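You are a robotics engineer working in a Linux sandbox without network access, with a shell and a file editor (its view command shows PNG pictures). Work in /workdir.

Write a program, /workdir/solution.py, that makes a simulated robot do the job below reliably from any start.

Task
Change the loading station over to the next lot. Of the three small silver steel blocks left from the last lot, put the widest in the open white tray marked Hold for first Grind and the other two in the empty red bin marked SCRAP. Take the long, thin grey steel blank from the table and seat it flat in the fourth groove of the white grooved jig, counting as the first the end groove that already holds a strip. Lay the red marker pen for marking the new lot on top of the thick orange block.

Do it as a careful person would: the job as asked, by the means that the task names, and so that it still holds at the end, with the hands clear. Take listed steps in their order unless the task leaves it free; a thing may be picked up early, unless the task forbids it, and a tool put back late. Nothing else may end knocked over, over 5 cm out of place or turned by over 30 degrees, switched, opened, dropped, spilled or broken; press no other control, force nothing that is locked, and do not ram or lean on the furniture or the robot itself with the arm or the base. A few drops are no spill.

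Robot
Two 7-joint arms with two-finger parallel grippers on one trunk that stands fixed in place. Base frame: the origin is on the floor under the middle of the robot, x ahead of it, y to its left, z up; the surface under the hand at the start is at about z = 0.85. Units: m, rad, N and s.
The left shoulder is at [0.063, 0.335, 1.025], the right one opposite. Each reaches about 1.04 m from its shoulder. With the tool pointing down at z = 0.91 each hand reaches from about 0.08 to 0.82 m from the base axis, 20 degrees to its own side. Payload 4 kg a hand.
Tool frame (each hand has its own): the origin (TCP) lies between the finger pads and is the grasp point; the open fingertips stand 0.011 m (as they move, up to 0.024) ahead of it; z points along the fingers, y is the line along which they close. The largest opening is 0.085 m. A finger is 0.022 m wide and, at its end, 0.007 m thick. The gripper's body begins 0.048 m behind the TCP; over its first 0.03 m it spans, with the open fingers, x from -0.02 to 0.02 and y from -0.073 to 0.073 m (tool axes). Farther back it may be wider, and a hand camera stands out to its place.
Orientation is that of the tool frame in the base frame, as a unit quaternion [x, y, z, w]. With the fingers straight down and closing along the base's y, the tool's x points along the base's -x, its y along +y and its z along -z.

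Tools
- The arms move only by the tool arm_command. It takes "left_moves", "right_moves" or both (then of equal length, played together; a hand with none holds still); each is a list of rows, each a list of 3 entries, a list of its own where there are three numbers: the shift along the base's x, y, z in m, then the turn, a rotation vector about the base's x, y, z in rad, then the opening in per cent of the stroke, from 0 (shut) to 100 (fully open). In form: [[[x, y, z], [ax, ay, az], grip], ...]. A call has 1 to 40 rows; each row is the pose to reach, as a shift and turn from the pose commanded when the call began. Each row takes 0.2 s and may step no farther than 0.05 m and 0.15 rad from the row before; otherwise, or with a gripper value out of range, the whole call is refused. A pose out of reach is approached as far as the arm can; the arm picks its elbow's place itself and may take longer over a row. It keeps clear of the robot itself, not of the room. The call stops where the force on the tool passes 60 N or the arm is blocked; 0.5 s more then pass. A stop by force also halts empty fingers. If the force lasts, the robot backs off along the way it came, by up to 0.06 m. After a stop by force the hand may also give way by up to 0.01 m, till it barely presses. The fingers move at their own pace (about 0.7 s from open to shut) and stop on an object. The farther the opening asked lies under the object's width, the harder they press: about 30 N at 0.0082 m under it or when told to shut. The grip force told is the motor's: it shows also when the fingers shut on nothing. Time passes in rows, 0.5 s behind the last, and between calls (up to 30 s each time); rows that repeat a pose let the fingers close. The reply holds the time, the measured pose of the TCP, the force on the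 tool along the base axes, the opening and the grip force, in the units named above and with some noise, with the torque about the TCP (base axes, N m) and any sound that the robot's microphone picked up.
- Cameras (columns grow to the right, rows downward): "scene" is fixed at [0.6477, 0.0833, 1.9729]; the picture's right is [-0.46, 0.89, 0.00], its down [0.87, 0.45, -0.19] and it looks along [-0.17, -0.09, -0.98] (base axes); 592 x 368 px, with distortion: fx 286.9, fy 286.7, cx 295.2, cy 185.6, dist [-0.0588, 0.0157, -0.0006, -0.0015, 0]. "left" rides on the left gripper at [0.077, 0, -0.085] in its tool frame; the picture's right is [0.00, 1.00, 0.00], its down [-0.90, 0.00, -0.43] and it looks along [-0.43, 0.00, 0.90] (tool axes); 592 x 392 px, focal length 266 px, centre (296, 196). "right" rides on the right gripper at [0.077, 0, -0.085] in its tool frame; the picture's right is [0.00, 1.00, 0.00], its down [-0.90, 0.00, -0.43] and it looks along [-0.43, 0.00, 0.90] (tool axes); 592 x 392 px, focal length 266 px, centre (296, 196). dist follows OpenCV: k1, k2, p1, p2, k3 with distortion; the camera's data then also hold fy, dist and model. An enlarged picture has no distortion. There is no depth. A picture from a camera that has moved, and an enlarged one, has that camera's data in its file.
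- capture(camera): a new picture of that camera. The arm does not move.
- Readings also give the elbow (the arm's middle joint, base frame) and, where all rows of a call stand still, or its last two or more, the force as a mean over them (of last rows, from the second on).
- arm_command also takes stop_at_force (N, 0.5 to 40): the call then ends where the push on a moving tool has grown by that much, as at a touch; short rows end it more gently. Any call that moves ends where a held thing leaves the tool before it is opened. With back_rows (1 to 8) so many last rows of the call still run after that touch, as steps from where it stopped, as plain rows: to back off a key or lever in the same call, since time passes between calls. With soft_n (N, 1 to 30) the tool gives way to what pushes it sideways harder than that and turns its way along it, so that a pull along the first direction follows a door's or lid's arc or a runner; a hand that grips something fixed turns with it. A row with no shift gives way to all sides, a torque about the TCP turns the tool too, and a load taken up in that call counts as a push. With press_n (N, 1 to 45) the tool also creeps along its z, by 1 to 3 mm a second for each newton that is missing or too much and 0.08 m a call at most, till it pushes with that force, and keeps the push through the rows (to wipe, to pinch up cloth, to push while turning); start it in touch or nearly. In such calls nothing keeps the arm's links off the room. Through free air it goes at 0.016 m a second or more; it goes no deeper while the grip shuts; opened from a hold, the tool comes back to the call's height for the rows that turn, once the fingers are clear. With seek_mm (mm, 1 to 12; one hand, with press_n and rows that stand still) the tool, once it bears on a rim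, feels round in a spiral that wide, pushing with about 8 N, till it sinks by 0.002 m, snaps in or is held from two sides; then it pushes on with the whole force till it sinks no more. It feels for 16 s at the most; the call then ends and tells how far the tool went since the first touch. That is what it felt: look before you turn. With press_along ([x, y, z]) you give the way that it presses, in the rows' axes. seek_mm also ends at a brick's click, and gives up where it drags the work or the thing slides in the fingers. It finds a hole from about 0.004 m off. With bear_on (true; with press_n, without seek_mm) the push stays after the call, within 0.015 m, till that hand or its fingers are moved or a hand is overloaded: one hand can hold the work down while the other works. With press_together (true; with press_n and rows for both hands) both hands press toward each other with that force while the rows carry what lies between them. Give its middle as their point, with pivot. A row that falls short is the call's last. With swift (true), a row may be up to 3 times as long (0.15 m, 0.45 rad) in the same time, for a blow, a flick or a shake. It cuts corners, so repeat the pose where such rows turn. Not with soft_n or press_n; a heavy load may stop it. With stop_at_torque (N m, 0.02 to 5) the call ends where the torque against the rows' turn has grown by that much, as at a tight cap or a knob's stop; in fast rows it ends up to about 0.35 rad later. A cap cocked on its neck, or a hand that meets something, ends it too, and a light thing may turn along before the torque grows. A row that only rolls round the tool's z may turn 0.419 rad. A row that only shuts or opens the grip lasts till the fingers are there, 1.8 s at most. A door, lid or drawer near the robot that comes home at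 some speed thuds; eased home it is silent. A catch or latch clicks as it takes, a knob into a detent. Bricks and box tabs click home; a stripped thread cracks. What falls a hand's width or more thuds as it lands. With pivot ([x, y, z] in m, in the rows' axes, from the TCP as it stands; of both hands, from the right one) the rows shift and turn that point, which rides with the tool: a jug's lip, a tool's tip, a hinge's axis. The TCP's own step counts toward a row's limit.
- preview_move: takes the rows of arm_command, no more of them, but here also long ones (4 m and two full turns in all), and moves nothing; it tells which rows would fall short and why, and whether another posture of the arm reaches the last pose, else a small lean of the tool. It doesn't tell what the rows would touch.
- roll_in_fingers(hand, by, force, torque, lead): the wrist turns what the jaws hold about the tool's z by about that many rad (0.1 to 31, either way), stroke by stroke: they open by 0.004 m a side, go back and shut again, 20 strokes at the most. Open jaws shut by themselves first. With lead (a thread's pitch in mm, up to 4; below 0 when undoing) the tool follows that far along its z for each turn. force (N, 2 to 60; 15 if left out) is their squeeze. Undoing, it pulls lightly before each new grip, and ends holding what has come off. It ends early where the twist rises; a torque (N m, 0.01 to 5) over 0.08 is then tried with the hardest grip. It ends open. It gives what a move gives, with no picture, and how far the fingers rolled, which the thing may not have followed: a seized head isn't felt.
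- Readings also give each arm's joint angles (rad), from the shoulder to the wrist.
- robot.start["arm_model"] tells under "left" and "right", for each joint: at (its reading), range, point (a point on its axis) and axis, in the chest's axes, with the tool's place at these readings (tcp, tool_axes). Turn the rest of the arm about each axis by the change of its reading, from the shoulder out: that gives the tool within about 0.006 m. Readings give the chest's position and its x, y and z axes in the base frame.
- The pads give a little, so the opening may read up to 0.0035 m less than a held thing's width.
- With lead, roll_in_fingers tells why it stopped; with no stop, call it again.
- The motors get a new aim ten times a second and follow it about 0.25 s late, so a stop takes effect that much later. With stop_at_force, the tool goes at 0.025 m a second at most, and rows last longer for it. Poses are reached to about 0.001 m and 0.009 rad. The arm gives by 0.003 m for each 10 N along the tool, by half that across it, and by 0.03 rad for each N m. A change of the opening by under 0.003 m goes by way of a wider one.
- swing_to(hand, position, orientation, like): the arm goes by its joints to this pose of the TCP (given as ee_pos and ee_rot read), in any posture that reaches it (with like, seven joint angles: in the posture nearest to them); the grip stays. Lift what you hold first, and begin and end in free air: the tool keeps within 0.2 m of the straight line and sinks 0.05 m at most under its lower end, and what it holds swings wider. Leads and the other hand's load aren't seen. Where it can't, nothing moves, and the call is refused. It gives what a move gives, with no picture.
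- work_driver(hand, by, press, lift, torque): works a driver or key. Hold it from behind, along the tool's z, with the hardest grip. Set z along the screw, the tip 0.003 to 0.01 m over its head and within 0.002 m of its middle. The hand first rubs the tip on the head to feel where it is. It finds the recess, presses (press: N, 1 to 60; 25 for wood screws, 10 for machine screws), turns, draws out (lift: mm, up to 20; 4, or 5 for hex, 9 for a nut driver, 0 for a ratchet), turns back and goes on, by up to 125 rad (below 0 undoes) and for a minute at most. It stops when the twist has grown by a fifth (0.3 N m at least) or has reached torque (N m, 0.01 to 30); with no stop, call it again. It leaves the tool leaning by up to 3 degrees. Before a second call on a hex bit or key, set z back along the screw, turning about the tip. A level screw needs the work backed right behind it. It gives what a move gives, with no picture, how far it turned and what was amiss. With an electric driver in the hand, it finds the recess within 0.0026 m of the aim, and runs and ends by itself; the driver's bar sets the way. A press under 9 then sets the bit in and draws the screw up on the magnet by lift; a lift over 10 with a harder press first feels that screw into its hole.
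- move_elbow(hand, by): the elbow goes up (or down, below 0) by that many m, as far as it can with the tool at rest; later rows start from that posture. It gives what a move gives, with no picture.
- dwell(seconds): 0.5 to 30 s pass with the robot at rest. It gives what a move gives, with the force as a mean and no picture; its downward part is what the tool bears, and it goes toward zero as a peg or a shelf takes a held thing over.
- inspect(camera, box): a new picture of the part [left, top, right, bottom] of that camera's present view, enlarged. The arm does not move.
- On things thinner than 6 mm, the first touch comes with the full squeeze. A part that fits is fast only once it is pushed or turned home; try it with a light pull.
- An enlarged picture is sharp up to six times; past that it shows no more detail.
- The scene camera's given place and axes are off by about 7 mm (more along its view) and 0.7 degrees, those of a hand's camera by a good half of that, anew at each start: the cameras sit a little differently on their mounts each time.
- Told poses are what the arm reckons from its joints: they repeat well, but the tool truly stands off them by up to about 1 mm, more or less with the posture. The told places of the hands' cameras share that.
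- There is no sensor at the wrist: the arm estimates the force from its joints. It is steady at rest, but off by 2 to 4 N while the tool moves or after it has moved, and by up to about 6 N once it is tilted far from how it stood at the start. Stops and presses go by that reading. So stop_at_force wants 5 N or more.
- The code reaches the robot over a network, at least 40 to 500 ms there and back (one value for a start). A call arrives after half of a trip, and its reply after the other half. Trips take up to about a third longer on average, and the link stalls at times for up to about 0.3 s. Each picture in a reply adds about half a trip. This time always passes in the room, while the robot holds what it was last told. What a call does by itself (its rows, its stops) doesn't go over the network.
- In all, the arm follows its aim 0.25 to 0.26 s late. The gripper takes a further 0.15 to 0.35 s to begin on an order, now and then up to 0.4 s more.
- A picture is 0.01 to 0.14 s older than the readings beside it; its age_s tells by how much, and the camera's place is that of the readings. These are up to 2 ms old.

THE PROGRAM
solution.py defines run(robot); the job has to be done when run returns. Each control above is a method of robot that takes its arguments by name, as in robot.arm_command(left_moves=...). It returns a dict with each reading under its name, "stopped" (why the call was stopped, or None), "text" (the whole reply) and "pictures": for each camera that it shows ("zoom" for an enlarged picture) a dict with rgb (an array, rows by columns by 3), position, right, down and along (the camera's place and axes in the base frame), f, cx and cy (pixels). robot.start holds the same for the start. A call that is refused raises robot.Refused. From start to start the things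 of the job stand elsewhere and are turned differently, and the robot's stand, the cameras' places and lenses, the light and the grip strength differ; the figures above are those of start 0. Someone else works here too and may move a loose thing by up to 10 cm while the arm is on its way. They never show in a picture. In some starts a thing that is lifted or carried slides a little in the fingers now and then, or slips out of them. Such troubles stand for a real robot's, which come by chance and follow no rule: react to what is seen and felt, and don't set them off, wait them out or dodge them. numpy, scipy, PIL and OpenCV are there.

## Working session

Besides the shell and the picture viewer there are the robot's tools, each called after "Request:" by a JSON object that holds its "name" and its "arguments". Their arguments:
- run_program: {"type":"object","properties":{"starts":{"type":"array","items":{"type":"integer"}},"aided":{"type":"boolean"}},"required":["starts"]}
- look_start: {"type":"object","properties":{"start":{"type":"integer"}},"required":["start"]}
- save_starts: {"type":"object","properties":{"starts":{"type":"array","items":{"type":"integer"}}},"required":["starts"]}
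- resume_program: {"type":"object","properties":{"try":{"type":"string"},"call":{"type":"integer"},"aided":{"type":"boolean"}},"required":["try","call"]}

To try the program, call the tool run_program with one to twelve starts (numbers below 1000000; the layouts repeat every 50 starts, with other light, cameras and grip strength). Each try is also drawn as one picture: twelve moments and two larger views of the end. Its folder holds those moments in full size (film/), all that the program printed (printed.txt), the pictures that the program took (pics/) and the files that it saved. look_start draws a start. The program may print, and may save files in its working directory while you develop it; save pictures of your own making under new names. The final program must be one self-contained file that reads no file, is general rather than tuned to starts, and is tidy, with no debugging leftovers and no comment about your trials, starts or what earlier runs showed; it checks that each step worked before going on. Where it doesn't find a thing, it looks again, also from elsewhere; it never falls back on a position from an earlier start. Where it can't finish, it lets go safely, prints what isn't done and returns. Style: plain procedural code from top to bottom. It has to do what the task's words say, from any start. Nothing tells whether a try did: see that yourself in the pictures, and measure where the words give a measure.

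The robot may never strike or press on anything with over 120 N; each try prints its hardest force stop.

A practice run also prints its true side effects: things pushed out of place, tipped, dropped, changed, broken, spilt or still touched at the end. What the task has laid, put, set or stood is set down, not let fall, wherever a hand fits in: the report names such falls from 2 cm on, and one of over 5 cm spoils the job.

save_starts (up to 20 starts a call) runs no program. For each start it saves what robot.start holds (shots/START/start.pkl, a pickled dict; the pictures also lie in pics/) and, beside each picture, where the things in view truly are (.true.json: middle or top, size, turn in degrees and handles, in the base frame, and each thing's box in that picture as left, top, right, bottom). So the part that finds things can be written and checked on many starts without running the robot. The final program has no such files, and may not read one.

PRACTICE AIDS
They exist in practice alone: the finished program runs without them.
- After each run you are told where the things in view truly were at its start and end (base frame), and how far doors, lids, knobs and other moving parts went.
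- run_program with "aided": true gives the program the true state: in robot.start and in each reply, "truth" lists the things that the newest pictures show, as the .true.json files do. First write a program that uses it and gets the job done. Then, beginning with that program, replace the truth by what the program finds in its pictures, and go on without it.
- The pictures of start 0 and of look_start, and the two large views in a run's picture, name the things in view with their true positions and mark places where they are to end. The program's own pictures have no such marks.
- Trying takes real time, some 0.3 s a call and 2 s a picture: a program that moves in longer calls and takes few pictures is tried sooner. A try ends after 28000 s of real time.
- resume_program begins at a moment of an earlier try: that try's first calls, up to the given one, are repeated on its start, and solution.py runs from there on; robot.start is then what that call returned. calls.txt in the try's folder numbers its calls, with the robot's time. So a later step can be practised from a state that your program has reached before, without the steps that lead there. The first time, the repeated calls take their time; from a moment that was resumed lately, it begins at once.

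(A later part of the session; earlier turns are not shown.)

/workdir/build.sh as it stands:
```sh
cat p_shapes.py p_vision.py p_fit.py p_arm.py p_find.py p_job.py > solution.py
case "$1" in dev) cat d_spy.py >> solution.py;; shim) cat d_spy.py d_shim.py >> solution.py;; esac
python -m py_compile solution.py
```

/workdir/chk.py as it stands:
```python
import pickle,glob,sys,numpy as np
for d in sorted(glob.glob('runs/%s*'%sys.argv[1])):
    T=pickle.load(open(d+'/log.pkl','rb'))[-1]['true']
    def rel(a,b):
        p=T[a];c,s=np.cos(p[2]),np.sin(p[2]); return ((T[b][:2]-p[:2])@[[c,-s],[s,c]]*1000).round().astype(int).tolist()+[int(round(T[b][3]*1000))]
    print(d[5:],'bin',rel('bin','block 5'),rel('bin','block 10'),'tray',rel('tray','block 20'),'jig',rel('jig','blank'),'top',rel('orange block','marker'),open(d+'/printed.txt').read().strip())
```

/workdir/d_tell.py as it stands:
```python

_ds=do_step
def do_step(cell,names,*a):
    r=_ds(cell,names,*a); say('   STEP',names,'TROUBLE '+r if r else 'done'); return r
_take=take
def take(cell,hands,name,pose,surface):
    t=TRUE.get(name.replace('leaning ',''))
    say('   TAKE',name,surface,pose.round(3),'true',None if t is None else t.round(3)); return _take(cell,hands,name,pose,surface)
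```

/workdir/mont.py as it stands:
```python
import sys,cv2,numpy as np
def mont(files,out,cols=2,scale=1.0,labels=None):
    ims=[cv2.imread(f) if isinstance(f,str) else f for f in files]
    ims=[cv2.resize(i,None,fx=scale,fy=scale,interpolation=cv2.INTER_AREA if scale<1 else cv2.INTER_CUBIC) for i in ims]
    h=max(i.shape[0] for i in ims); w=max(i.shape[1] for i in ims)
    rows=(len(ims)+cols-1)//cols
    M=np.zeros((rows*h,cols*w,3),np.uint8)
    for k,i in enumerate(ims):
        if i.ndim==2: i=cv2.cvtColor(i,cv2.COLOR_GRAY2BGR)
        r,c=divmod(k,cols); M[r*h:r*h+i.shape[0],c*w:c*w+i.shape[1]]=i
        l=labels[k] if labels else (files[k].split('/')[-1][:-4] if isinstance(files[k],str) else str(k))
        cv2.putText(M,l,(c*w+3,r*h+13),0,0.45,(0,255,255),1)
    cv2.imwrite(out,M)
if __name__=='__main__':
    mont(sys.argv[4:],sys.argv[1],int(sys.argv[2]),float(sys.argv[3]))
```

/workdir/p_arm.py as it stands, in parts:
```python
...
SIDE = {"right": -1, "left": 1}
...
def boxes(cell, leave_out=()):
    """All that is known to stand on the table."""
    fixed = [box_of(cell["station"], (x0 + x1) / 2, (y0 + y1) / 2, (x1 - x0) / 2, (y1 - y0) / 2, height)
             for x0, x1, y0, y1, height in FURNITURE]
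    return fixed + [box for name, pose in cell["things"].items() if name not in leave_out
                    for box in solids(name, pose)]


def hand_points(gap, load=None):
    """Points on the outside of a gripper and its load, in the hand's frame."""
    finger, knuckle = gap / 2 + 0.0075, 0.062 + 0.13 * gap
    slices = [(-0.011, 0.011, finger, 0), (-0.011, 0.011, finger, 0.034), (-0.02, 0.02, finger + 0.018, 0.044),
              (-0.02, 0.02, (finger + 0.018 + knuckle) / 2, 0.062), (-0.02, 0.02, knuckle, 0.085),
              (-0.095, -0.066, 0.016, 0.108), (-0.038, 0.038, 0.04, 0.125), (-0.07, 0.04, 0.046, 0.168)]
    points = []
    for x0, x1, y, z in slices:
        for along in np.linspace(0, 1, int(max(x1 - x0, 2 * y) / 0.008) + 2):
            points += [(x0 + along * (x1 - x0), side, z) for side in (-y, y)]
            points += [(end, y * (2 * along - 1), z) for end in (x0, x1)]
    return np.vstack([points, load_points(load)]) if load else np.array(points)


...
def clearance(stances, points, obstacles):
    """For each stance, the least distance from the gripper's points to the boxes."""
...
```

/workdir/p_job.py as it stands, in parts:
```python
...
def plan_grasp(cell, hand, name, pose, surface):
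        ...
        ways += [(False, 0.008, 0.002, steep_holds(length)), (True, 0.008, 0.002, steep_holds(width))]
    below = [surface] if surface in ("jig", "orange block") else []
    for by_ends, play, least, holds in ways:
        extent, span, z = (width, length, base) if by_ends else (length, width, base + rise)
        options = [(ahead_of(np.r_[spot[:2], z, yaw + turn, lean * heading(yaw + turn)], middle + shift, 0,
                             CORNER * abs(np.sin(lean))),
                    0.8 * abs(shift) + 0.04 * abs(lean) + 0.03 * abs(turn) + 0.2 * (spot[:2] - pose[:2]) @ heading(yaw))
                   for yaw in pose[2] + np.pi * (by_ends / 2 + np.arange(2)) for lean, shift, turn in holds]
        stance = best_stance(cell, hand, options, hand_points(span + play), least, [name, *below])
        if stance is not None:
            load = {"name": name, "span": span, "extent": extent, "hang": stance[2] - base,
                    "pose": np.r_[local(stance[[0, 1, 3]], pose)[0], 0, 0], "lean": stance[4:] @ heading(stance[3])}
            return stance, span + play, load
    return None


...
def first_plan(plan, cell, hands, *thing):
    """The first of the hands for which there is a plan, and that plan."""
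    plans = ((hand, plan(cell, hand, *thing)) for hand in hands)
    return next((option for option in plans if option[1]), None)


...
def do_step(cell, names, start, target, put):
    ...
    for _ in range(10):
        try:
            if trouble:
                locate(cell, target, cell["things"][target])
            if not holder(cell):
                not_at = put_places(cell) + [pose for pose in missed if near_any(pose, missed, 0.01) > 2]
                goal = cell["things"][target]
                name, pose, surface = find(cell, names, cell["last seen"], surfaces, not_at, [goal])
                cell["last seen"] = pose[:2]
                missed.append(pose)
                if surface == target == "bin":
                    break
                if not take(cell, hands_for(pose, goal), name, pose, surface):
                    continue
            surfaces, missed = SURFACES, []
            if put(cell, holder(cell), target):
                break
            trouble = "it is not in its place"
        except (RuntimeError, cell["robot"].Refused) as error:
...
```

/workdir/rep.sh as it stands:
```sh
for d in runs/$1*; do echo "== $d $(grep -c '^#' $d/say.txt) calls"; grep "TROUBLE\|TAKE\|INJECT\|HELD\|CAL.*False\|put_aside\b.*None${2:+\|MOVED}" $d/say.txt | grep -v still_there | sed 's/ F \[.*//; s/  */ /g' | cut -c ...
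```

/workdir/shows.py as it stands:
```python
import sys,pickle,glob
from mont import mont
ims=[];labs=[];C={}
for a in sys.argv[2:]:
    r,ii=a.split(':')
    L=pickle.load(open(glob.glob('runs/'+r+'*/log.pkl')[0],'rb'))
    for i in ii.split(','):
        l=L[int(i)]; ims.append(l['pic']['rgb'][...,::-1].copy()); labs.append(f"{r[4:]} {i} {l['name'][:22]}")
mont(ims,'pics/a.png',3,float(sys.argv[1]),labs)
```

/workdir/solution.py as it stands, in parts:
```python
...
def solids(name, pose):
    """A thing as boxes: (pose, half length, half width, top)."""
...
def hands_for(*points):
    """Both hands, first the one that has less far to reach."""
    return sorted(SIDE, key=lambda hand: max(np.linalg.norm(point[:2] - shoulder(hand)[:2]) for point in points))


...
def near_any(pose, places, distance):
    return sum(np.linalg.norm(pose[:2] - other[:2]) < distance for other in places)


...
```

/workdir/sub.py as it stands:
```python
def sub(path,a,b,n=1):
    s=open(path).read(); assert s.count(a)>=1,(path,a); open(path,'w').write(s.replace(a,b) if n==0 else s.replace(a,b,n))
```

```bash
cd /workdir; mkdir -p old/v10; cp p_*.py old/v10/; ./build.sh; cp solution.py sol_old.py; python - <<'EOF'
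from sub import sub
sub('p_arm.py','''    slices = [(-0.011, 0.011, finger, 0), (-0.011, 0.011, finger, 0.034), (-0.02, 0.02, finger + 0.018, 0.044),
              (-0.02, 0.02, (finger + 0.018 + knuckle) / 2, 0.062), (-0.02, 0.02, knuckle, 0.085),
''','''    slices = [(-0.011, 0.011, finger, 0), (-0.011, 0.011, finger, 0.034), (-0.02, 0.02, knuckle, 0.085),
              *np.linspace((-0.02, 0.02, finger + 0.018, 0.044), (-0.02, 0.02, knuckle, 0.08), 7),
''')
sub('p_job.py','hand_points(span + play), least, [name, *below])','hand_points(span + play), least + cell["caution"], [name, *below])')
sub('p_job.py','''                cell["last seen"] = pose[:2]
                missed.append(pose)
''','''                # Every second try at the same place looks for a hold with more room round the hand.
                cell["last seen"], cell["caution"] = pose[:2], 0.005 * (near_any(pose, missed, 0.01) % 2)
                missed.append(pose)
''')
EOF
./build.sh; awk 'length>120' p_*.py
cat > t39.py <<'EOF'
import pickle,glob,numpy as np,time
import solution as N, sol_old as O
np.set_printoptions(linewidth=250,suppress=True,precision=3)
seen=set(); n=0
for d in sorted(glob.glob('runs/0[234]*'),reverse=True):
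    lay=int(d.split('start')[1])%50
    if lay in seen or d<'runs/028': continue
    try: L=pickle.load(open(d+'/log.pkl','rb'))
    except Exception: continue
    ls=[l for l in L if l.get('station') is not None and all(k in l['things'] for k in N.LARGE)]
    if not ls or not all(k in ls[0]['true'] for k in ('blank','marker','block 20','block 5','block 10')): continue
    seen.add(lay); l=ls[0]; T=l['true']; order=['block 20','block 10','block 5','blank','marker']
    for i,(name,goal) in enumerate(zip(order,['tray','bin','bin','jig','orange block'])):
        out=[]
        for M in (O,N):
            cell={'station':l['station'],'caution':0,'things':{**{k:l['things'][k] for k in N.LARGE},**{k:T[k][:3] for k in order[i:]}}}
            for h in M.SIDE: cell[h]={'stance':np.array([.4,0,1,M.SIDE[h]*3.,0,0]),'short of':[]}
            g=M.first_plan(M.plan_grasp,cell,M.hands_for(T[name],l['things'][goal]),name,T[name][:3],'table')
            if g is None: out.append('none'); continue
            st,op,load=g[1]
            room=N.clearance([st],N.hand_points(op),N.boxes(cell,[name]))[0]
            out.append(f"{g[0][0]} open {op*1000:.0f} shift {load['pose'][0]*1000:.0f} lean {load['lean']:.2f} room {room*1000:.1f}")
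        n+=1
        if out[0]!=out[1]: print(lay,name,'|',*[o+' |' for o in out])
print(len(seen),n)
EOF
time python t39.py
```

```text
10 blank | r open 20 shift 3 lean -0.30 room -0.6 | r open 20 shift -17 lean -0.30 room 3.3 |
4 block 10 | r open 26 shift 0 lean 0.00 room 1.7 | r open 47 shift 0 lean 0.00 room 18.0 |
4 block 5 | r open 21 shift -6 lean 0.00 room 3.3 | r open 21 shift -6 lean -0.20 room 13.9 |
30 block 5 | r open 21 shift -6 lean 0.00 room 4.3 | r open 21 shift 0 lean -0.20 room 10.0 |
23 block 20 | l open 36 shift -6 lean 0.00 room 10.2 | l open 36 shift 0 lean -0.20 room 15.0 |
38 blank | r open 28 shift 3 lean -0.30 room 0.8 | r open 20 shift 23 lean -0.30 room 2.6 |
35 block 20 | l open 36 shift -6 lean 0.00 room 16.5 | l open 36 shift 0 lean -0.20 room 19.8 |
35 block 10 | r open 26 shift 0 lean -0.20 room 3.7 | r open 26 shift -6 lean -0.20 room 6.7 |
39 block 5 | r open 21 shift 0 lean 0.00 room 14.8 | r open 21 shift -6 lean 0.00 room 20.8 |
31 block 5 | r open 21 shift 0 lean 0.00 room 5.3 | r open 21 shift 0 lean -0.20 room 10.1 |
15 block 10 | r open 18 shift -6 lean 0.00 room -0.3 | l open 43 shift 4 lean -0.50 room 8.6 |
14 block 20 | l open 36 shift -6 lean 0.00 room 3.3 | l open 36 shift 0 lean -0.20 room 7.8 |
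40 200
real	0m10.207s
user	0m9.114s
sys	0m1.039s
```

```bash
cd /workdir; cat > t40.py <<'EOF'
import pickle,glob,numpy as np
import solution as N
def pts(slices):
    points=[]
    for x0, x1, y, z in slices:
        for along in np.linspace(0, 1, int(max(x1 - x0, 2 * y) / 0.008) + 2):
            points += [(x0 + along * (x1 - x0), side, z) for side in (-y, y)]
            points += [(end, y * (2 * along - 1), z) for end in (x0, x1)]
    return np.array(points)
P=pts([*np.linspace((-0.02,0.02,0.064,0.085),(-0.02,0.02,0.064,0.102),3),*np.linspace((-0.02,0.02,0.04,0.102),(-0.038,0.038,0.04,0.125),5)])
R=[]
for d in sorted(glob.glob('runs/0[234]*')):
    if d<'runs/028': continue
    try: L=pickle.load(open(d+'/log.pkl','rb'))
    except Exception: continue
    for l in L:
        if l['name']=='put_in:bin':
            st=l['hand']['stance'].copy(); st[2]=0.8565
            b=N.solids('bin',l['things']['bin'])
            R.append((N.clearance([st],P,b)[0]*1000,N.clearance([st],N.hand_points(0.018),b)[0]*1000,np.linalg.norm(st[4:]),d[5:]))
R.sort()
for r in R[:8]: print('%.1f %.1f tilt %.2f %s'%r)
print(len(R),np.round(np.quantile([r[2] for r in R],[.5,.8,.9,.95,1]),2))
EOF
python t40.py; ./build.sh dev; cat d_tell.py >> solution.py
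```

```text
-1.3 5.9 tilt 0.12 028_start9
-0.7 6.5 tilt 0.13 028_start9
-0.6 6.6 tilt 0.12 031_start17
-0.2 6.3 tilt 0.11 031_start17
2.5 9.6 tilt 0.12 039_start25
3.6 9.5 tilt 0.12 042_start37
3.8 9.9 tilt 0.12 048_start175
3.8 9.9 tilt 0.12 048_start80
139 [0.01 0.12 0.12 0.12 0.13]
```

Request:
{"name": "run_program", "arguments": {"starts": [1010,1015,1054,1038,1023,1014], "aided": true}}

```text
start 1010: the program ran to its end; ended at 336 s after 142 calls; force stops 0; side effects: none; picture: runs/050_start1010/film.png
truly, at the start (base frame, m): gauge block middle [0.23, -0.153, 0.854], turned 68.0 degrees; scrap bin middle [0.672, -0.232, 0.909], turned 0.0 degrees; gauge block middle [0.273, -0.293, 0.854], turned -87.0 degrees; gauge block middle [0.512, 0.242, 0.854], turned -120.0 degrees; parts tray middle [0.724, 0.282, 0.876], turned -90.0 degrees; steel blank middle [0.387, 0.117, 0.851], turned 176.0 degrees; fourth jig groove top [0.436, -0.136, 0.9], turned -90.0 degrees; marker pen middle [0.416, 0.171, 0.859], turned 8.0 degrees; stop block middle [0.459, 0.041, 0.875], turned -90.0 degrees; loading jig middle [0.436, -0.156, 0.878], turned -90.0 degrees; ground strip middle [0.436, -0.03, 0.902], turned 0.0 degrees; plastic guide middle [0.37, -0.443, 0.86], turned -91.0 degrees; plastic spacer middle [0.357, -0.461, 0.86], turned -91.0 degrees; plastic spacer middle [0.368, -0.469, 0.862], turned -95.0 degrees; plastic spacer middle [0.36, -0.469, 0.86], turned -91.0 degrees; line two start button middle [0.773, -0.182, 0.982], slid to -0.0 (shut 0.0, open 0.004)
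truly, at the end (base frame, m): gauge block middle [0.661, -0.172, 0.86], turned -180.0 degrees; scrap bin middle [0.672, -0.232, 0.909], turned 0.0 degrees; gauge block middle [0.663, -0.252, 0.86], turned -180.0 degrees; gauge block middle [0.702, 0.28, 0.858], turned 0.0 degrees; parts tray middle [0.724, 0.282, 0.876], turned -90.0 degrees; steel blank middle [0.436, -0.136, 0.902], turned 180.0 degrees; fourth jig groove top [0.436, -0.136, 0.9], turned -90.0 degrees; marker pen middle [0.519, 0.064, 0.909], turned 0.0 degrees; stop block middle [0.518, 0.058, 0.875], turned -91.0 degrees; microfibre cloth middle [0.391, 0.619, 0.853], its own corners [[0.217, 0.78, 0.853], [0.232, 0.456, 0.854], [0.555, 0.465, 0.853], [0.54, 0.788, 0.855]], 100% lying open; acrylic frame middle [0.368, -0.612, 0.854], turned -92.0 degrees; plastic guide middle [0.37, -0.545, 0.86], turned -92.0 degrees; plastic spacer middle [0.366, -0.492, 0.86], turned -91.0 degrees; plastic spacer middle [0.356, -0.484, 0.862], turned -95.0 degrees; plastic spacer middle [0.357, -0.484, 0.86], turned -91.0 degrees; plastic spacer middle [0.365, -0.477, 0.86], turned -91.0 degrees
truly, parts that move: line two start button slides from 0 (shut) to 4 (open) mm: -0 at the start, -0 to -0 on the way, -0 at the end; line two direction switch turns from -45 (shut) to 45 (open) degrees: 0 at the start, 0 to 0 on the way, 0 at the end

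start 1015: the program ran to its end; ended at 655 s after 229 calls; force stops 0; side effects: none; picture: runs/050_start1015/film.png
truly, at the start (base frame, m): gauge block middle [0.282, -0.169, 0.854], turned -173.0 degrees; scrap bin middle [0.61, -0.311, 0.907], turned 0.0 degrees; gauge block middle [0.296, -0.289, 0.854], turned 50.0 degrees; gauge block middle [0.524, 0.095, 0.854], turned 104.0 degrees; parts tray middle [0.701, 0.158, 0.876], turned -94.0 degrees; steel blank middle [0.323, 0.103, 0.851], turned 85.0 degrees; fourth jig groove top [0.436, -0.236, 0.9], turned -90.0 degrees; marker pen middle [0.266, 0.143, 0.859], turned -86.0 degrees; stop block middle [0.459, -0.059, 0.875], turned -90.0 degrees; loading jig middle [0.436, -0.256, 0.878], turned -90.0 degrees; ground strip middle [0.436, -0.13, 0.902], turned 0.0 degrees; plastic guide middle [0.37, -0.543, 0.86], turned -91.0 degrees; plastic spacer middle [0.357, -0.561, 0.86], turned -91.0 degrees; plastic spacer middle [0.368, -0.569, 0.862], turned -95.0 degrees; plastic spacer middle [0.36, -0.569, 0.86], turned -91.0 degrees; plastic spacer middle [0.365, -0.577, 0.86], turned -91.0 degrees
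truly, at the end (base frame, m): scrap bin middle [0.61, -0.311, 0.907], turned 0.0 degrees; gauge block middle [0.613, -0.351, 0.858], turned -180.0 degrees; gauge block middle [0.681, 0.159, 0.858], turned 177.0 degrees; parts tray middle [0.701, 0.158, 0.876], turned -94.0 degrees; steel blank middle [0.436, -0.236, 0.902], turned 180.0 degrees; fourth jig groove top [0.436, -0.236, 0.9], turned -90.0 degrees; marker pen middle [0.46, -0.05, 0.91], turned 0.0 degrees; stop block middle [0.459, -0.059, 0.875], turned -90.0 degrees; plastic guide middle [0.37, -0.645, 0.86], turned -92.0 degrees; plastic spacer middle [0.366, -0.592, 0.86], turned -91.0 degrees; plastic spacer middle [0.356, -0.584, 0.862], turned -95.0 degrees; plastic spacer middle [0.357, -0.584, 0.86], turned -91.0 degrees; plastic spacer middle [0.365, -0.577, 0.86], turned -91.0 degrees; acrylic frame middle [0.368, -0.712, 0.854], turned -92.0 degrees; plastic spacer middle [0.368, -0.569, 0.862], turned -95.0 degrees; plastic spacer middle [0.36, -0.569, 0.86], turned -91.0 degrees
truly, parts that move: line two start button slides from 0 (shut) to 4 (open) mm: -0 at the start, -0 to -0 on the way, -0 at the end; line one start button slides from 0 (shut) to 4 (open) mm: -0 at the start, -0 to -0 on the way, -0 at the end; line two direction switch turns from -45 (shut) to 45 (open) degrees: 0 at the start, 0 to 0 on the way, 0 at the end; line one direction switch turns from -45 (shut) to 45 (open) degrees: 0 at the start, 0 to 0 on the way, 0 at the end

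start 1054: the program ran to its end; ended at 325 s after 134 calls; force stops 0; side effects: none; picture: runs/050_start1054/film.png
truly, at the start (base frame, m): gauge block middle [0.347, -0.095, 0.854], turned 35.0 degrees; scrap bin middle [0.66, -0.211, 0.907], turned 0.0 degrees; gauge block middle [0.339, -0.254, 0.854], turned -80.0 degrees; gauge block middle [0.573, 0.224, 0.854], turned 94.0 degrees; parts tray middle [0.774, 0.282, 0.876], turned -90.0 degrees; steel blank middle [0.273, 0.054, 0.851], turned -94.0 degrees; fourth jig groove top [0.486, -0.136, 0.9], turned -90.0 degrees; marker pen middle [0.367, 0.249, 0.859], turned -80.0 degrees; stop block middle [0.549, 0.073, 0.875], turned -99.0 degrees; loading jig middle [0.486, -0.156, 0.878], turned -90.0 degrees; ground strip middle [0.486, -0.03, 0.902], turned 0.0 degrees; plastic guide middle [0.42, -0.443, 0.86], turned -91.0 degrees; plastic spacer middle [0.407, -0.461, 0.86], turned -91.0 degrees; plastic spacer middle [0.418, -0.469, 0.862], turned -95.0 degrees; plastic spacer middle [0.41, -0.469, 0.86], turned -91.0 degrees; plastic spacer middle [0.415, -0.477, 0.86], turned -91.0 degrees
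truly, at the end (base frame, m): gauge block middle [0.675, -0.213, 0.858], turned 1.0 degrees; scrap bin middle [0.66, -0.211, 0.907], turned 0.0 degrees; gauge block middle [0.658, -0.173, 0.858], turned 0.0 degrees; gauge block middle [0.753, 0.283, 0.858], turned 180.0 degrees; parts tray middle [0.774, 0.282, 0.876], turned -90.0 degrees; steel blank middle [0.486, -0.136, 0.902], turned -180.0 degrees; fourth jig groove top [0.486, -0.136, 0.9], turned -90.0 degrees; marker pen middle [0.555, 0.081, 0.909], turned -9.0 degrees; stop block middle [0.549, 0.073, 0.875], turned -99.0 degrees; acrylic frame middle [0.418, -0.612, 0.854], turned -92.0 degrees; microfibre cloth middle [0.441, 0.619, 0.853], its own corners [[0.267, 0.78, 0.853], [0.282, 0.456, 0.854], [0.605, 0.465, 0.853], [0.59, 0.788, 0.855]], 100% lying open; plastic guide middle [0.42, -0.545, 0.86], turned -92.0 degrees; plastic spacer middle [0.416, -0.492, 0.86], turned -91.0 degrees; plastic spacer middle [0.406, -0.484, 0.862], turned -95.0 degrees; plastic spacer middle [0.407, -0.484, 0.86], turned -91.0 degrees; plastic spacer middle [0.415, -0.477, 0.86], turned -91.0 degrees
truly, parts that move: line two start button slides from 0 (shut) to 4 (open) mm: -0 at the start, -0 to -0 on the way, -0 at the end; line two direction switch turns from -45 (shut) to 45 (open) degrees: 0 at the start, 0 to 0 on the way, 0 at the end

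start 1038: the program ran to its end; ended at 400 s after 171 calls; force stops 0; side effects: none; picture: runs/050_start1038/film.png
truly, at the start (base frame, m): gauge block middle [0.403, -0.178, 0.854], turned 20.0 degrees; scrap bin middle [0.71, -0.211, 0.907], turned 0.0 degrees; gauge block middle [0.415, -0.24, 0.854], turned 107.0 degrees; gauge block middle [0.608, 0.267, 0.854], turned -122.0 degrees; parts tray middle [0.824, 0.282, 0.876], turned -90.0 degrees; steel blank middle [0.538, 0.127, 0.851], turned -174.0 degrees; fourth jig groove top [0.536, -0.136, 0.9], turned -90.0 degrees; marker pen middle [0.414, 0.213, 0.859], turned 155.0 degrees; stop block middle [0.559, 0.041, 0.875], turned -90.0 degrees; loading jig middle [0.536, -0.156, 0.878], turned -90.0 degrees; ground strip middle [0.536, -0.03, 0.902], turned 0.0 degrees; plastic guide middle [0.47, -0.443, 0.86], turned -91.0 degrees; plastic spacer middle [0.457, -0.461, 0.86], turned -91.0 degrees; plastic spacer middle [0.468, -0.469, 0.862], turned -95.0 degrees; plastic spacer middle [0.46, -0.469, 0.86], turned -91.0 degrees; plastic spacer middle [0.465, -0.477, 0.86], turned -91.0 degrees
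truly, at the end (base frame, m): gauge block middle [0.723, -0.253, 0.858], turned 0.0 degrees; scrap bin middle [0.71, -0.211, 0.907], turned 0.0 degrees; gauge block middle [0.715, -0.213, 0.858], turned 93.0 degrees; gauge block middle [0.823, 0.282, 0.858], turned -1.0 degrees; parts tray middle [0.824, 0.282, 0.876], turned -90.0 degrees; steel blank middle [0.536, -0.136, 0.902], turned 0.0 degrees; fourth jig groove top [0.536, -0.136, 0.9], turned -90.0 degrees; marker pen middle [0.557, 0.047, 0.909], turned 0.0 degrees; stop block middle [0.559, 0.041, 0.875], turned -90.0 degrees; acrylic frame middle [0.468, -0.612, 0.854], turned -92.0 degrees; microfibre cloth middle [0.491, 0.619, 0.853], its own corners [[0.317, 0.78, 0.853], [0.332, 0.456, 0.854], [0.655, 0.465, 0.853], [0.64, 0.788, 0.855]], 100% lying open; plastic guide middle [0.47, -0.545, 0.86], turned -92.0 degrees; plastic spacer middle [0.466, -0.492, 0.86], turned -91.0 degrees; plastic spacer middle [0.456, -0.484, 0.862], turned -95.0 degrees; plastic spacer middle [0.457, -0.484, 0.86], turned -91.0 degrees; plastic spacer middle [0.465, -0.477, 0.86], turned -91.0 degrees
truly, parts that move: line two start button slides from 0 (shut) to 4 (open) mm: -0 at the start, -0 to -0 on the way, -0 at the end; line two direction switch turns from -45 (shut) to 45 (open) degrees: 0 at the start, 0 to 0 on the way, 0 at the end

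start 1023: the program ran to its end; ended at 336 s after 137 calls; force stops 0; side effects: none; picture: runs/050_start1023/film.png
truly, at the start (base frame, m): gauge block middle [0.287, -0.204, 0.854], turned -30.0 degrees; scrap bin middle [0.66, -0.311, 0.907], turned 0.0 degrees; gauge block middle [0.317, -0.364, 0.854], turned 128.0 degrees; gauge block middle [0.596, 0.108, 0.854], turned -42.0 degrees; parts tray middle [0.74, 0.183, 0.876], turned -96.0 degrees; steel blank middle [0.431, 0.025, 0.851], turned 179.0 degrees; fourth jig groove top [0.486, -0.236, 0.9], turned -90.0 degrees; marker pen middle [0.333, 0.099, 0.859], turned -179.0 degrees; stop block middle [0.509, -0.059, 0.875], turned -90.0 degrees; loading jig middle [0.486, -0.256, 0.878], turned -90.0 degrees; ground strip middle [0.486, -0.13, 0.902], turned 0.0 degrees; plastic guide middle [0.42, -0.543, 0.86], turned -91.0 degrees; plastic spacer middle [0.407, -0.561, 0.86], turned -91.0 degrees; plastic spacer middle [0.418, -0.569, 0.862], turned -95.0 degrees; plastic spacer middle [0.41, -0.569, 0.86], turned -91.0 degrees
truly, at the end (base frame, m): gauge block middle [0.659, -0.353, 0.858], turned -180.0 degrees; scrap bin middle [0.66, -0.311, 0.907], turned 0.0 degrees; gauge block middle [0.66, -0.313, 0.858], turned 0.0 degrees; gauge block middle [0.741, 0.184, 0.858], turned -6.0 degrees; parts tray middle [0.74, 0.183, 0.876], turned -96.0 degrees; steel blank middle [0.487, -0.236, 0.902], turned -180.0 degrees; fourth jig groove top [0.486, -0.236, 0.9], turned -90.0 degrees; marker pen middle [0.51, -0.05, 0.909], turned -180.0 degrees; stop block middle [0.509, -0.059, 0.875], turned -90.0 degrees; plastic guide middle [0.42, -0.645, 0.86], turned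 -92.0 degrees; plastic spacer middle [0.406, -0.584, 0.862], turned -95.0 degrees; plastic spacer middle [0.416, -0.592, 0.86], turned -91.0 degrees; plastic spacer middle [0.407, -0.584, 0.86], turned -91.0 degrees; plastic spacer middle [0.415, -0.577, 0.86], turned -91.0 degrees; acrylic frame middle [0.418, -0.712, 0.854], turned -92.0 degrees; plastic spacer middle [0.418, -0.569, 0.862], turned -95.0 degrees
truly, parts that move: line two start button slides from 0 (shut) to 4 (open) mm: -0 at the start, -0 to -0 on the way, -0 at the end; line one start button slides from 0 (shut) to 4 (open) mm: -0 at the start, -0 to -0 on the way, -0 at the end

start 1014: the program ran to its end; ended at 335 s after 141 calls; force stops 0; side effects: none; picture: runs/050_start1014/film.png
truly, at the start (base frame, m): gauge block middle [0.353, -0.23, 0.854], turned 76.0 degrees; scrap bin middle [0.685, -0.251, 0.907], turned 168.0 degrees; gauge block middle [0.353, -0.314, 0.854], turned 0.0 degrees; gauge block middle [0.57, 0.131, 0.854], turned 122.0 degrees; parts tray middle [0.714, 0.231, 0.876], turned -94.0 degrees; steel blank middle [0.289, -0.034, 0.851], turned -110.0 degrees; fourth jig groove top [0.486, -0.186, 0.9], turned -90.0 degrees; marker pen middle [0.426, 0.156, 0.859], turned 96.0 degrees; stop block middle [0.509, -0.009, 0.875], turned -90.0 degrees; ground strip middle [0.486, -0.079, 0.902], turned 0.0 degrees; loading jig middle [0.486, -0.205, 0.878], turned -90.0 degrees
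truly, at the end (base frame, m): scrap bin middle [0.685, -0.251, 0.907], turned 169.0 degrees; gauge block middle [0.685, -0.209, 0.858], turned 169.0 degrees; gauge block middle [0.715, 0.233, 0.858], turned 176.0 degrees; parts tray middle [0.714, 0.231, 0.876], turned -94.0 degrees; steel blank middle [0.487, -0.186, 0.902], turned -180.0 degrees; fourth jig groove top [0.486, -0.186, 0.9], turned -90.0 degrees; marker pen middle [0.511, 0.0, 0.909], turned -180.0 degrees; stop block middle [0.509, -0.009, 0.875], turned -90.0 degrees; acrylic frame middle [0.418, -0.662, 0.854], turned -92.0 degrees; plastic guide middle [0.42, -0.595, 0.86], turned -92.0 degrees; plastic spacer middle [0.416, -0.542, 0.86], turned -91.0 degrees; plastic spacer middle [0.406, -0.534, 0.862], turned -94.0 degrees; plastic spacer middle [0.407, -0.534, 0.86], turned -91.0 degrees; microfibre cloth middle [0.441, 0.569, 0.853], its own corners [[0.267, 0.73, 0.853], [0.282, 0.406, 0.854], [0.605, 0.415, 0.853], [0.59, 0.738, 0.855]], 100% lying open; plastic spacer middle [0.415, -0.527, 0.86], turned -91.0 degrees; plastic spacer middle [0.418, -0.519, 0.862], turned -94.0 degrees
truly, parts that move: line two start button slides from 0 (shut) to 4 (open) mm: -0 at the start, -0 to -0 on the way, -0 at the end; line two direction switch turns from -45 (shut) to 45 (open) degrees: 0 at the start, 0 to 0 on the way, 0 at the end
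```

```bash
cd /workdir; python chk.py 050; ./rep.sh 050 1 | grep -v "TAKE.*table\|HELD"; grep "TAKE\|TROUBLE\|RESULT\|STEP\|MOVED\|PIC.*find\|SWING" runs/050_start1015/say.txt | grep -v still_there | cut -c1-130
```

```text
050_start1010 bin [60, 11, 855] [-20, 9, 855] tray [2, -22, 854] jig [0, 0, 901] top [1, 6, 900] 
050_start1014 bin [-1, -15, 854] [-41, -8, 854] tray [-2, 1, 854] jig [1, 0, 901] top [2, 9, 900] 
050_start1015 bin [-1, -2, 854] [-40, -3, 854] tray [0, -20, 854] jig [0, 0, 901] top [1, 9, 895] 
050_start1023 bin [-42, 1, 854] [-2, 0, 854] tray [-1, 1, 854] jig [1, 0, 901] top [1, 9, 900] 
050_start1038 bin [-42, -13, 854] [-2, -5, 854] tray [0, -1, 854] jig [0, 0, 901] top [-2, 6, 900] 
050_start1054 bin [-2, -15, 854] [38, 2, 854] tray [-1, -21, 854] jig [0, 0, 901] top [5, 9, 900] 
== runs/050_start1010 141 calls
 MOVED orange block [0.459 0.041 0. ] [ 0.518 0.058 -0.017]
== runs/050_start1014 140 calls
== runs/050_start1015 228 calls
 RESULT put_aside None
 TROUBLE RuntimeError('the hand cannot get at its place')
 MOVED block 10 [ 0.296 -0.289 0.873] [ 0.28 -0.006 0. ]
 MOVED marker [ 0.266 0.143 -1.501] [ 0.33 0.182 -1.449]
 TROUBLE RuntimeError('it is not between the fingers')
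== runs/050_start1023 136 calls
== runs/050_start1038 170 calls
 RESULT put_aside None
 TROUBLE RuntimeError('the hand cannot get at its place')
 MOVED blank [ 0.538 0.127 -3.037] [ 0.353 0.004 -1.571]
== runs/050_start1054 133 calls
#3 14.3 r SWING [0.4338, -0.2508, 1.1244] F [-0.4, -0.4, -0.1] gap 0.0852 0.0 j [0.2, 0.2, 0.1, 1.4, -0.0, 1.6, 0.0] 
#31 PIC 16 left find:['block 20']
   TAKE block 20 table [0.524 0.095 1.809] true [0.524 0.095 1.815 0.85  0.859 0.   ]
   RESULT put_in True
   STEP ['block 20'] done
#57 PIC 23 right find:['block 10', 'block 5']
   TAKE block 10 table [ 0.297 -0.289  0.885] true [ 0.296 -0.289  0.873  0.85   0.859  0.   ]
   RESULT put_aside None
   TROUBLE RuntimeError('the hand cannot get at its place')
   MOVED block 10 [ 0.296 -0.289  0.873] [ 0.28  -0.006  0.   ]
#89 PIC 31 right find:['block 10', 'block 5']
   TAKE block 10 table [ 0.281 -0.005  0.   ] true [ 0.28  -0.006  0.     0.85   0.859  0.   ]
   RESULT put_in True
   STEP ['block 10', 'block 5'] done
#108 PIC 35 right find:['block 10', 'block 5']
   TAKE block 5 table [ 0.283 -0.169  0.148] true [ 0.282 -0.169 -3.019  0.85   0.859  0.   ]
   RESULT put_in True
   STEP ['block 10', 'block 5'] done
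#128 PIC 39 left find:['blank', 'leaning blank']
#134 PIC 41 left find:['blank', 'leaning blank']
#139 PIC 43 right find:['blank', 'leaning blank']
#142 PIC 44 left find:['blank', 'leaning blank']
#145 PIC 45 right find:['blank', 'leaning blank']
#152 PIC 48 right find:['blank', 'leaning blank']
#155 PIC 49 left find:['blank', 'leaning blank']
#158 PIC 50 right find:['blank', 'leaning blank']
#167 PIC 54 left find:['blank', 'leaning blank']
   TAKE blank table [0.324 0.103 1.495] true [0.323 0.103 1.484 0.85  0.852 0.   ]
   RESULT seat_blank True
   STEP ['blank', 'leaning blank'] done
#194 PIC 60 left find:['marker']
   TAKE marker table [0.268 0.144 4.781] true [ 0.266  0.143 -1.501  0.85   0.868  0.   ]
   MOVED marker [ 0.266  0.143 -1.501] [ 0.33   0.182 -1.449]
   TROUBLE RuntimeError('it is not between the fingers')
#208 PIC 64 left find:['marker']
   TAKE marker table [0.33  0.182 4.844] true [  0.33    0.182  -1.449   0.845   0.874 126.   ]
   RESULT lay_on True
   STEP ['marker'] done
```

```bash
cd /workdir; sed -n '/^#128 /,/TAKE blank/p' runs/050_start1015/say.txt | grep "PIC\|seen \['blank" | sed 's/seen \[.blank., .leaning blank.\] on//' | cut -c1-150; python shows.py 1 050_start1015:39,40,54,55 2>&1 | tail -2
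```

```text
#128 PIC 39 left find:['blank', 'leaning blank']
    table 4.1s: 0.81 blank [0.323, 0.102, 1.489] err -0.9,0.1mm 0.3deg | 0.20 blank [0.326, 0.143, 1.489] err 39.9,0.2mm 0.3deg | 0.20 blank [0.289, 0
#131 PIC 40 right look_closely:['blank', 'leaning blank']
    table 4.5s: 0.22 blank [0.323, 0.104, 1.489] err 0.7,-0.4mm 0.3deg | 0.18 blank [0.284, 0.108, 1.658] err 1.5,39.0mm 10.0deg | 0.18 blank [0.3, 0.
#134 PIC 41 left find:['blank', 'leaning blank']
    table 4.2s: 0.85 blank [0.323, 0.102, 1.492] err -0.7,-0.3mm 0.5deg | 0.30 blank [0.327, 0.152, 1.489] err 49.6,0.0mm 0.3deg | 0.20 blank [0.326, 
#137 PIC 42 right look_closely:['blank', 'leaning blank']
    table 4.7s: 0.16 blank [0.281, 0.141, 1.655] err 33.8,44.7mm 9.8deg | 0.16 blank [0.283, 0.125, 1.655] err 18.8,42.1mm 9.8deg | 0.15 blank [0.279,
#139 PIC 43 right find:['blank', 'leaning blank']
    table 4.3s: 0.72 blank [0.323, 0.104, 1.495] err 0.8,-0.2mm 0.7deg | 0.16 blank [0.32, 0.06, 1.492] err -43.1,-0.6mm 0.5deg | 0.15 blank [0.283, 0
#142 PIC 44 left find:['blank', 'leaning blank']
    table 6.6s: 0.21 blank [0.591, -0.067, 1.632] err -146.3,-281.4mm 8.5deg | 0.20 blank [0.488, 0.019, 3.019] err -69.4,-171.2mm 88.0deg | 0.17 blan
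#145 PIC 45 right find:['blank', 'leaning blank']
    table 8.3s: 0.32 leaning blank [0.452, -0.003, -0.152, 0.29]  | 0.30 leaning blank [0.519, -0.004, 3.33, 0.329]  | 0.22 blank [0.593, -0.064, 1.56
#147 PIC 46 right look_closely:['blank', 'leaning blank']
    table 4.0s: 0.15 blank [0.427, -0.002, 0.273] err -95.2,-112.3mm -69.3deg | 0.09 blank [0.47, 0.015, 3.15] err -74.8,-153.8mm -84.5deg | 0.09 blan
#149 PIC 47 right look_closely:['blank', 'leaning blank']
    table 4.3s: 0.28 blank [0.602, -0.066, 1.585] err -143.9,-292.9mm 5.8deg | 0.14 blank [0.542, 0.015, 0.195] err -69.0,-225.8mm -73.8deg | 0.13 bla
#152 PIC 48 right find:['blank', 'leaning blank']
    table 7.5s: 0.20 blank [0.2, -0.344, 1.58] err -455.9,83.5mm 5.5deg | 0.14 blank [0.2, -0.394, 1.708] err -505.7,79.4mm 12.8deg
#155 PIC 49 left find:['blank', 'leaning blank']
    table 8.4s: 0.18 blank [0.838, 0.255, 1.516] err 195.9,-499.4mm 1.8deg | 0.17 blank [0.557, 0.389, 1.571] err 305.2,-208.6mm 5.0deg | 0.17 blank [
#158 PIC 50 right find:['blank', 'leaning blank']
    table 6.1s: 0.18 blank [0.499, -0.457, 2.612] err -542.9,-224.0mm 64.7deg | 0.13 leaning blank [0.502, -0.492, 3.052, 0.182]  | 0.10 leaning blank
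#160 PIC 51 right steel_on_jig:['blank', 'leaning blank']
#162 PIC 52 right steel_on_jig:['blank', 'leaning blank']
#164 PIC 53 right steel_on_jig:['blank', 'leaning blank']
#167 PIC 54 left find:['blank', 'leaning blank']
    table 4.6s: 0.74 blank [0.323, 0.103, 1.489] err -0.2,0.1mm 0.3deg | 0.23 blank [0.32, 0.071, 1.489] err -32.0,-0.1mm 0.3deg | 0.15 blank [0.284, 
    orange block 4.5s: 
    tray 0.0s: 
#170 PIC 55 right look_closely:['blank', 'leaning blank']
    table 4.8s: 0.39 blank [0.323, 0.103, 1.495] err 0.4,-0.3mm 0.7deg | 0.17 blank [0.284, 0.108, 1.658] err 1.5,38.8mm 10.0deg | 0.16 blank [0.325, 
#172 PIC 56 right look_closely:['blank', 'leaning blank']
    table 2.0s: 0.81 blank [0.324, 0.103, 1.495] err 0.5,-1.3mm 0.7deg | 0.18 blank [0.283, 0.133, 1.646] err 25.9,42.9mm 9.3deg | 0.15 blank [0.283, 
```

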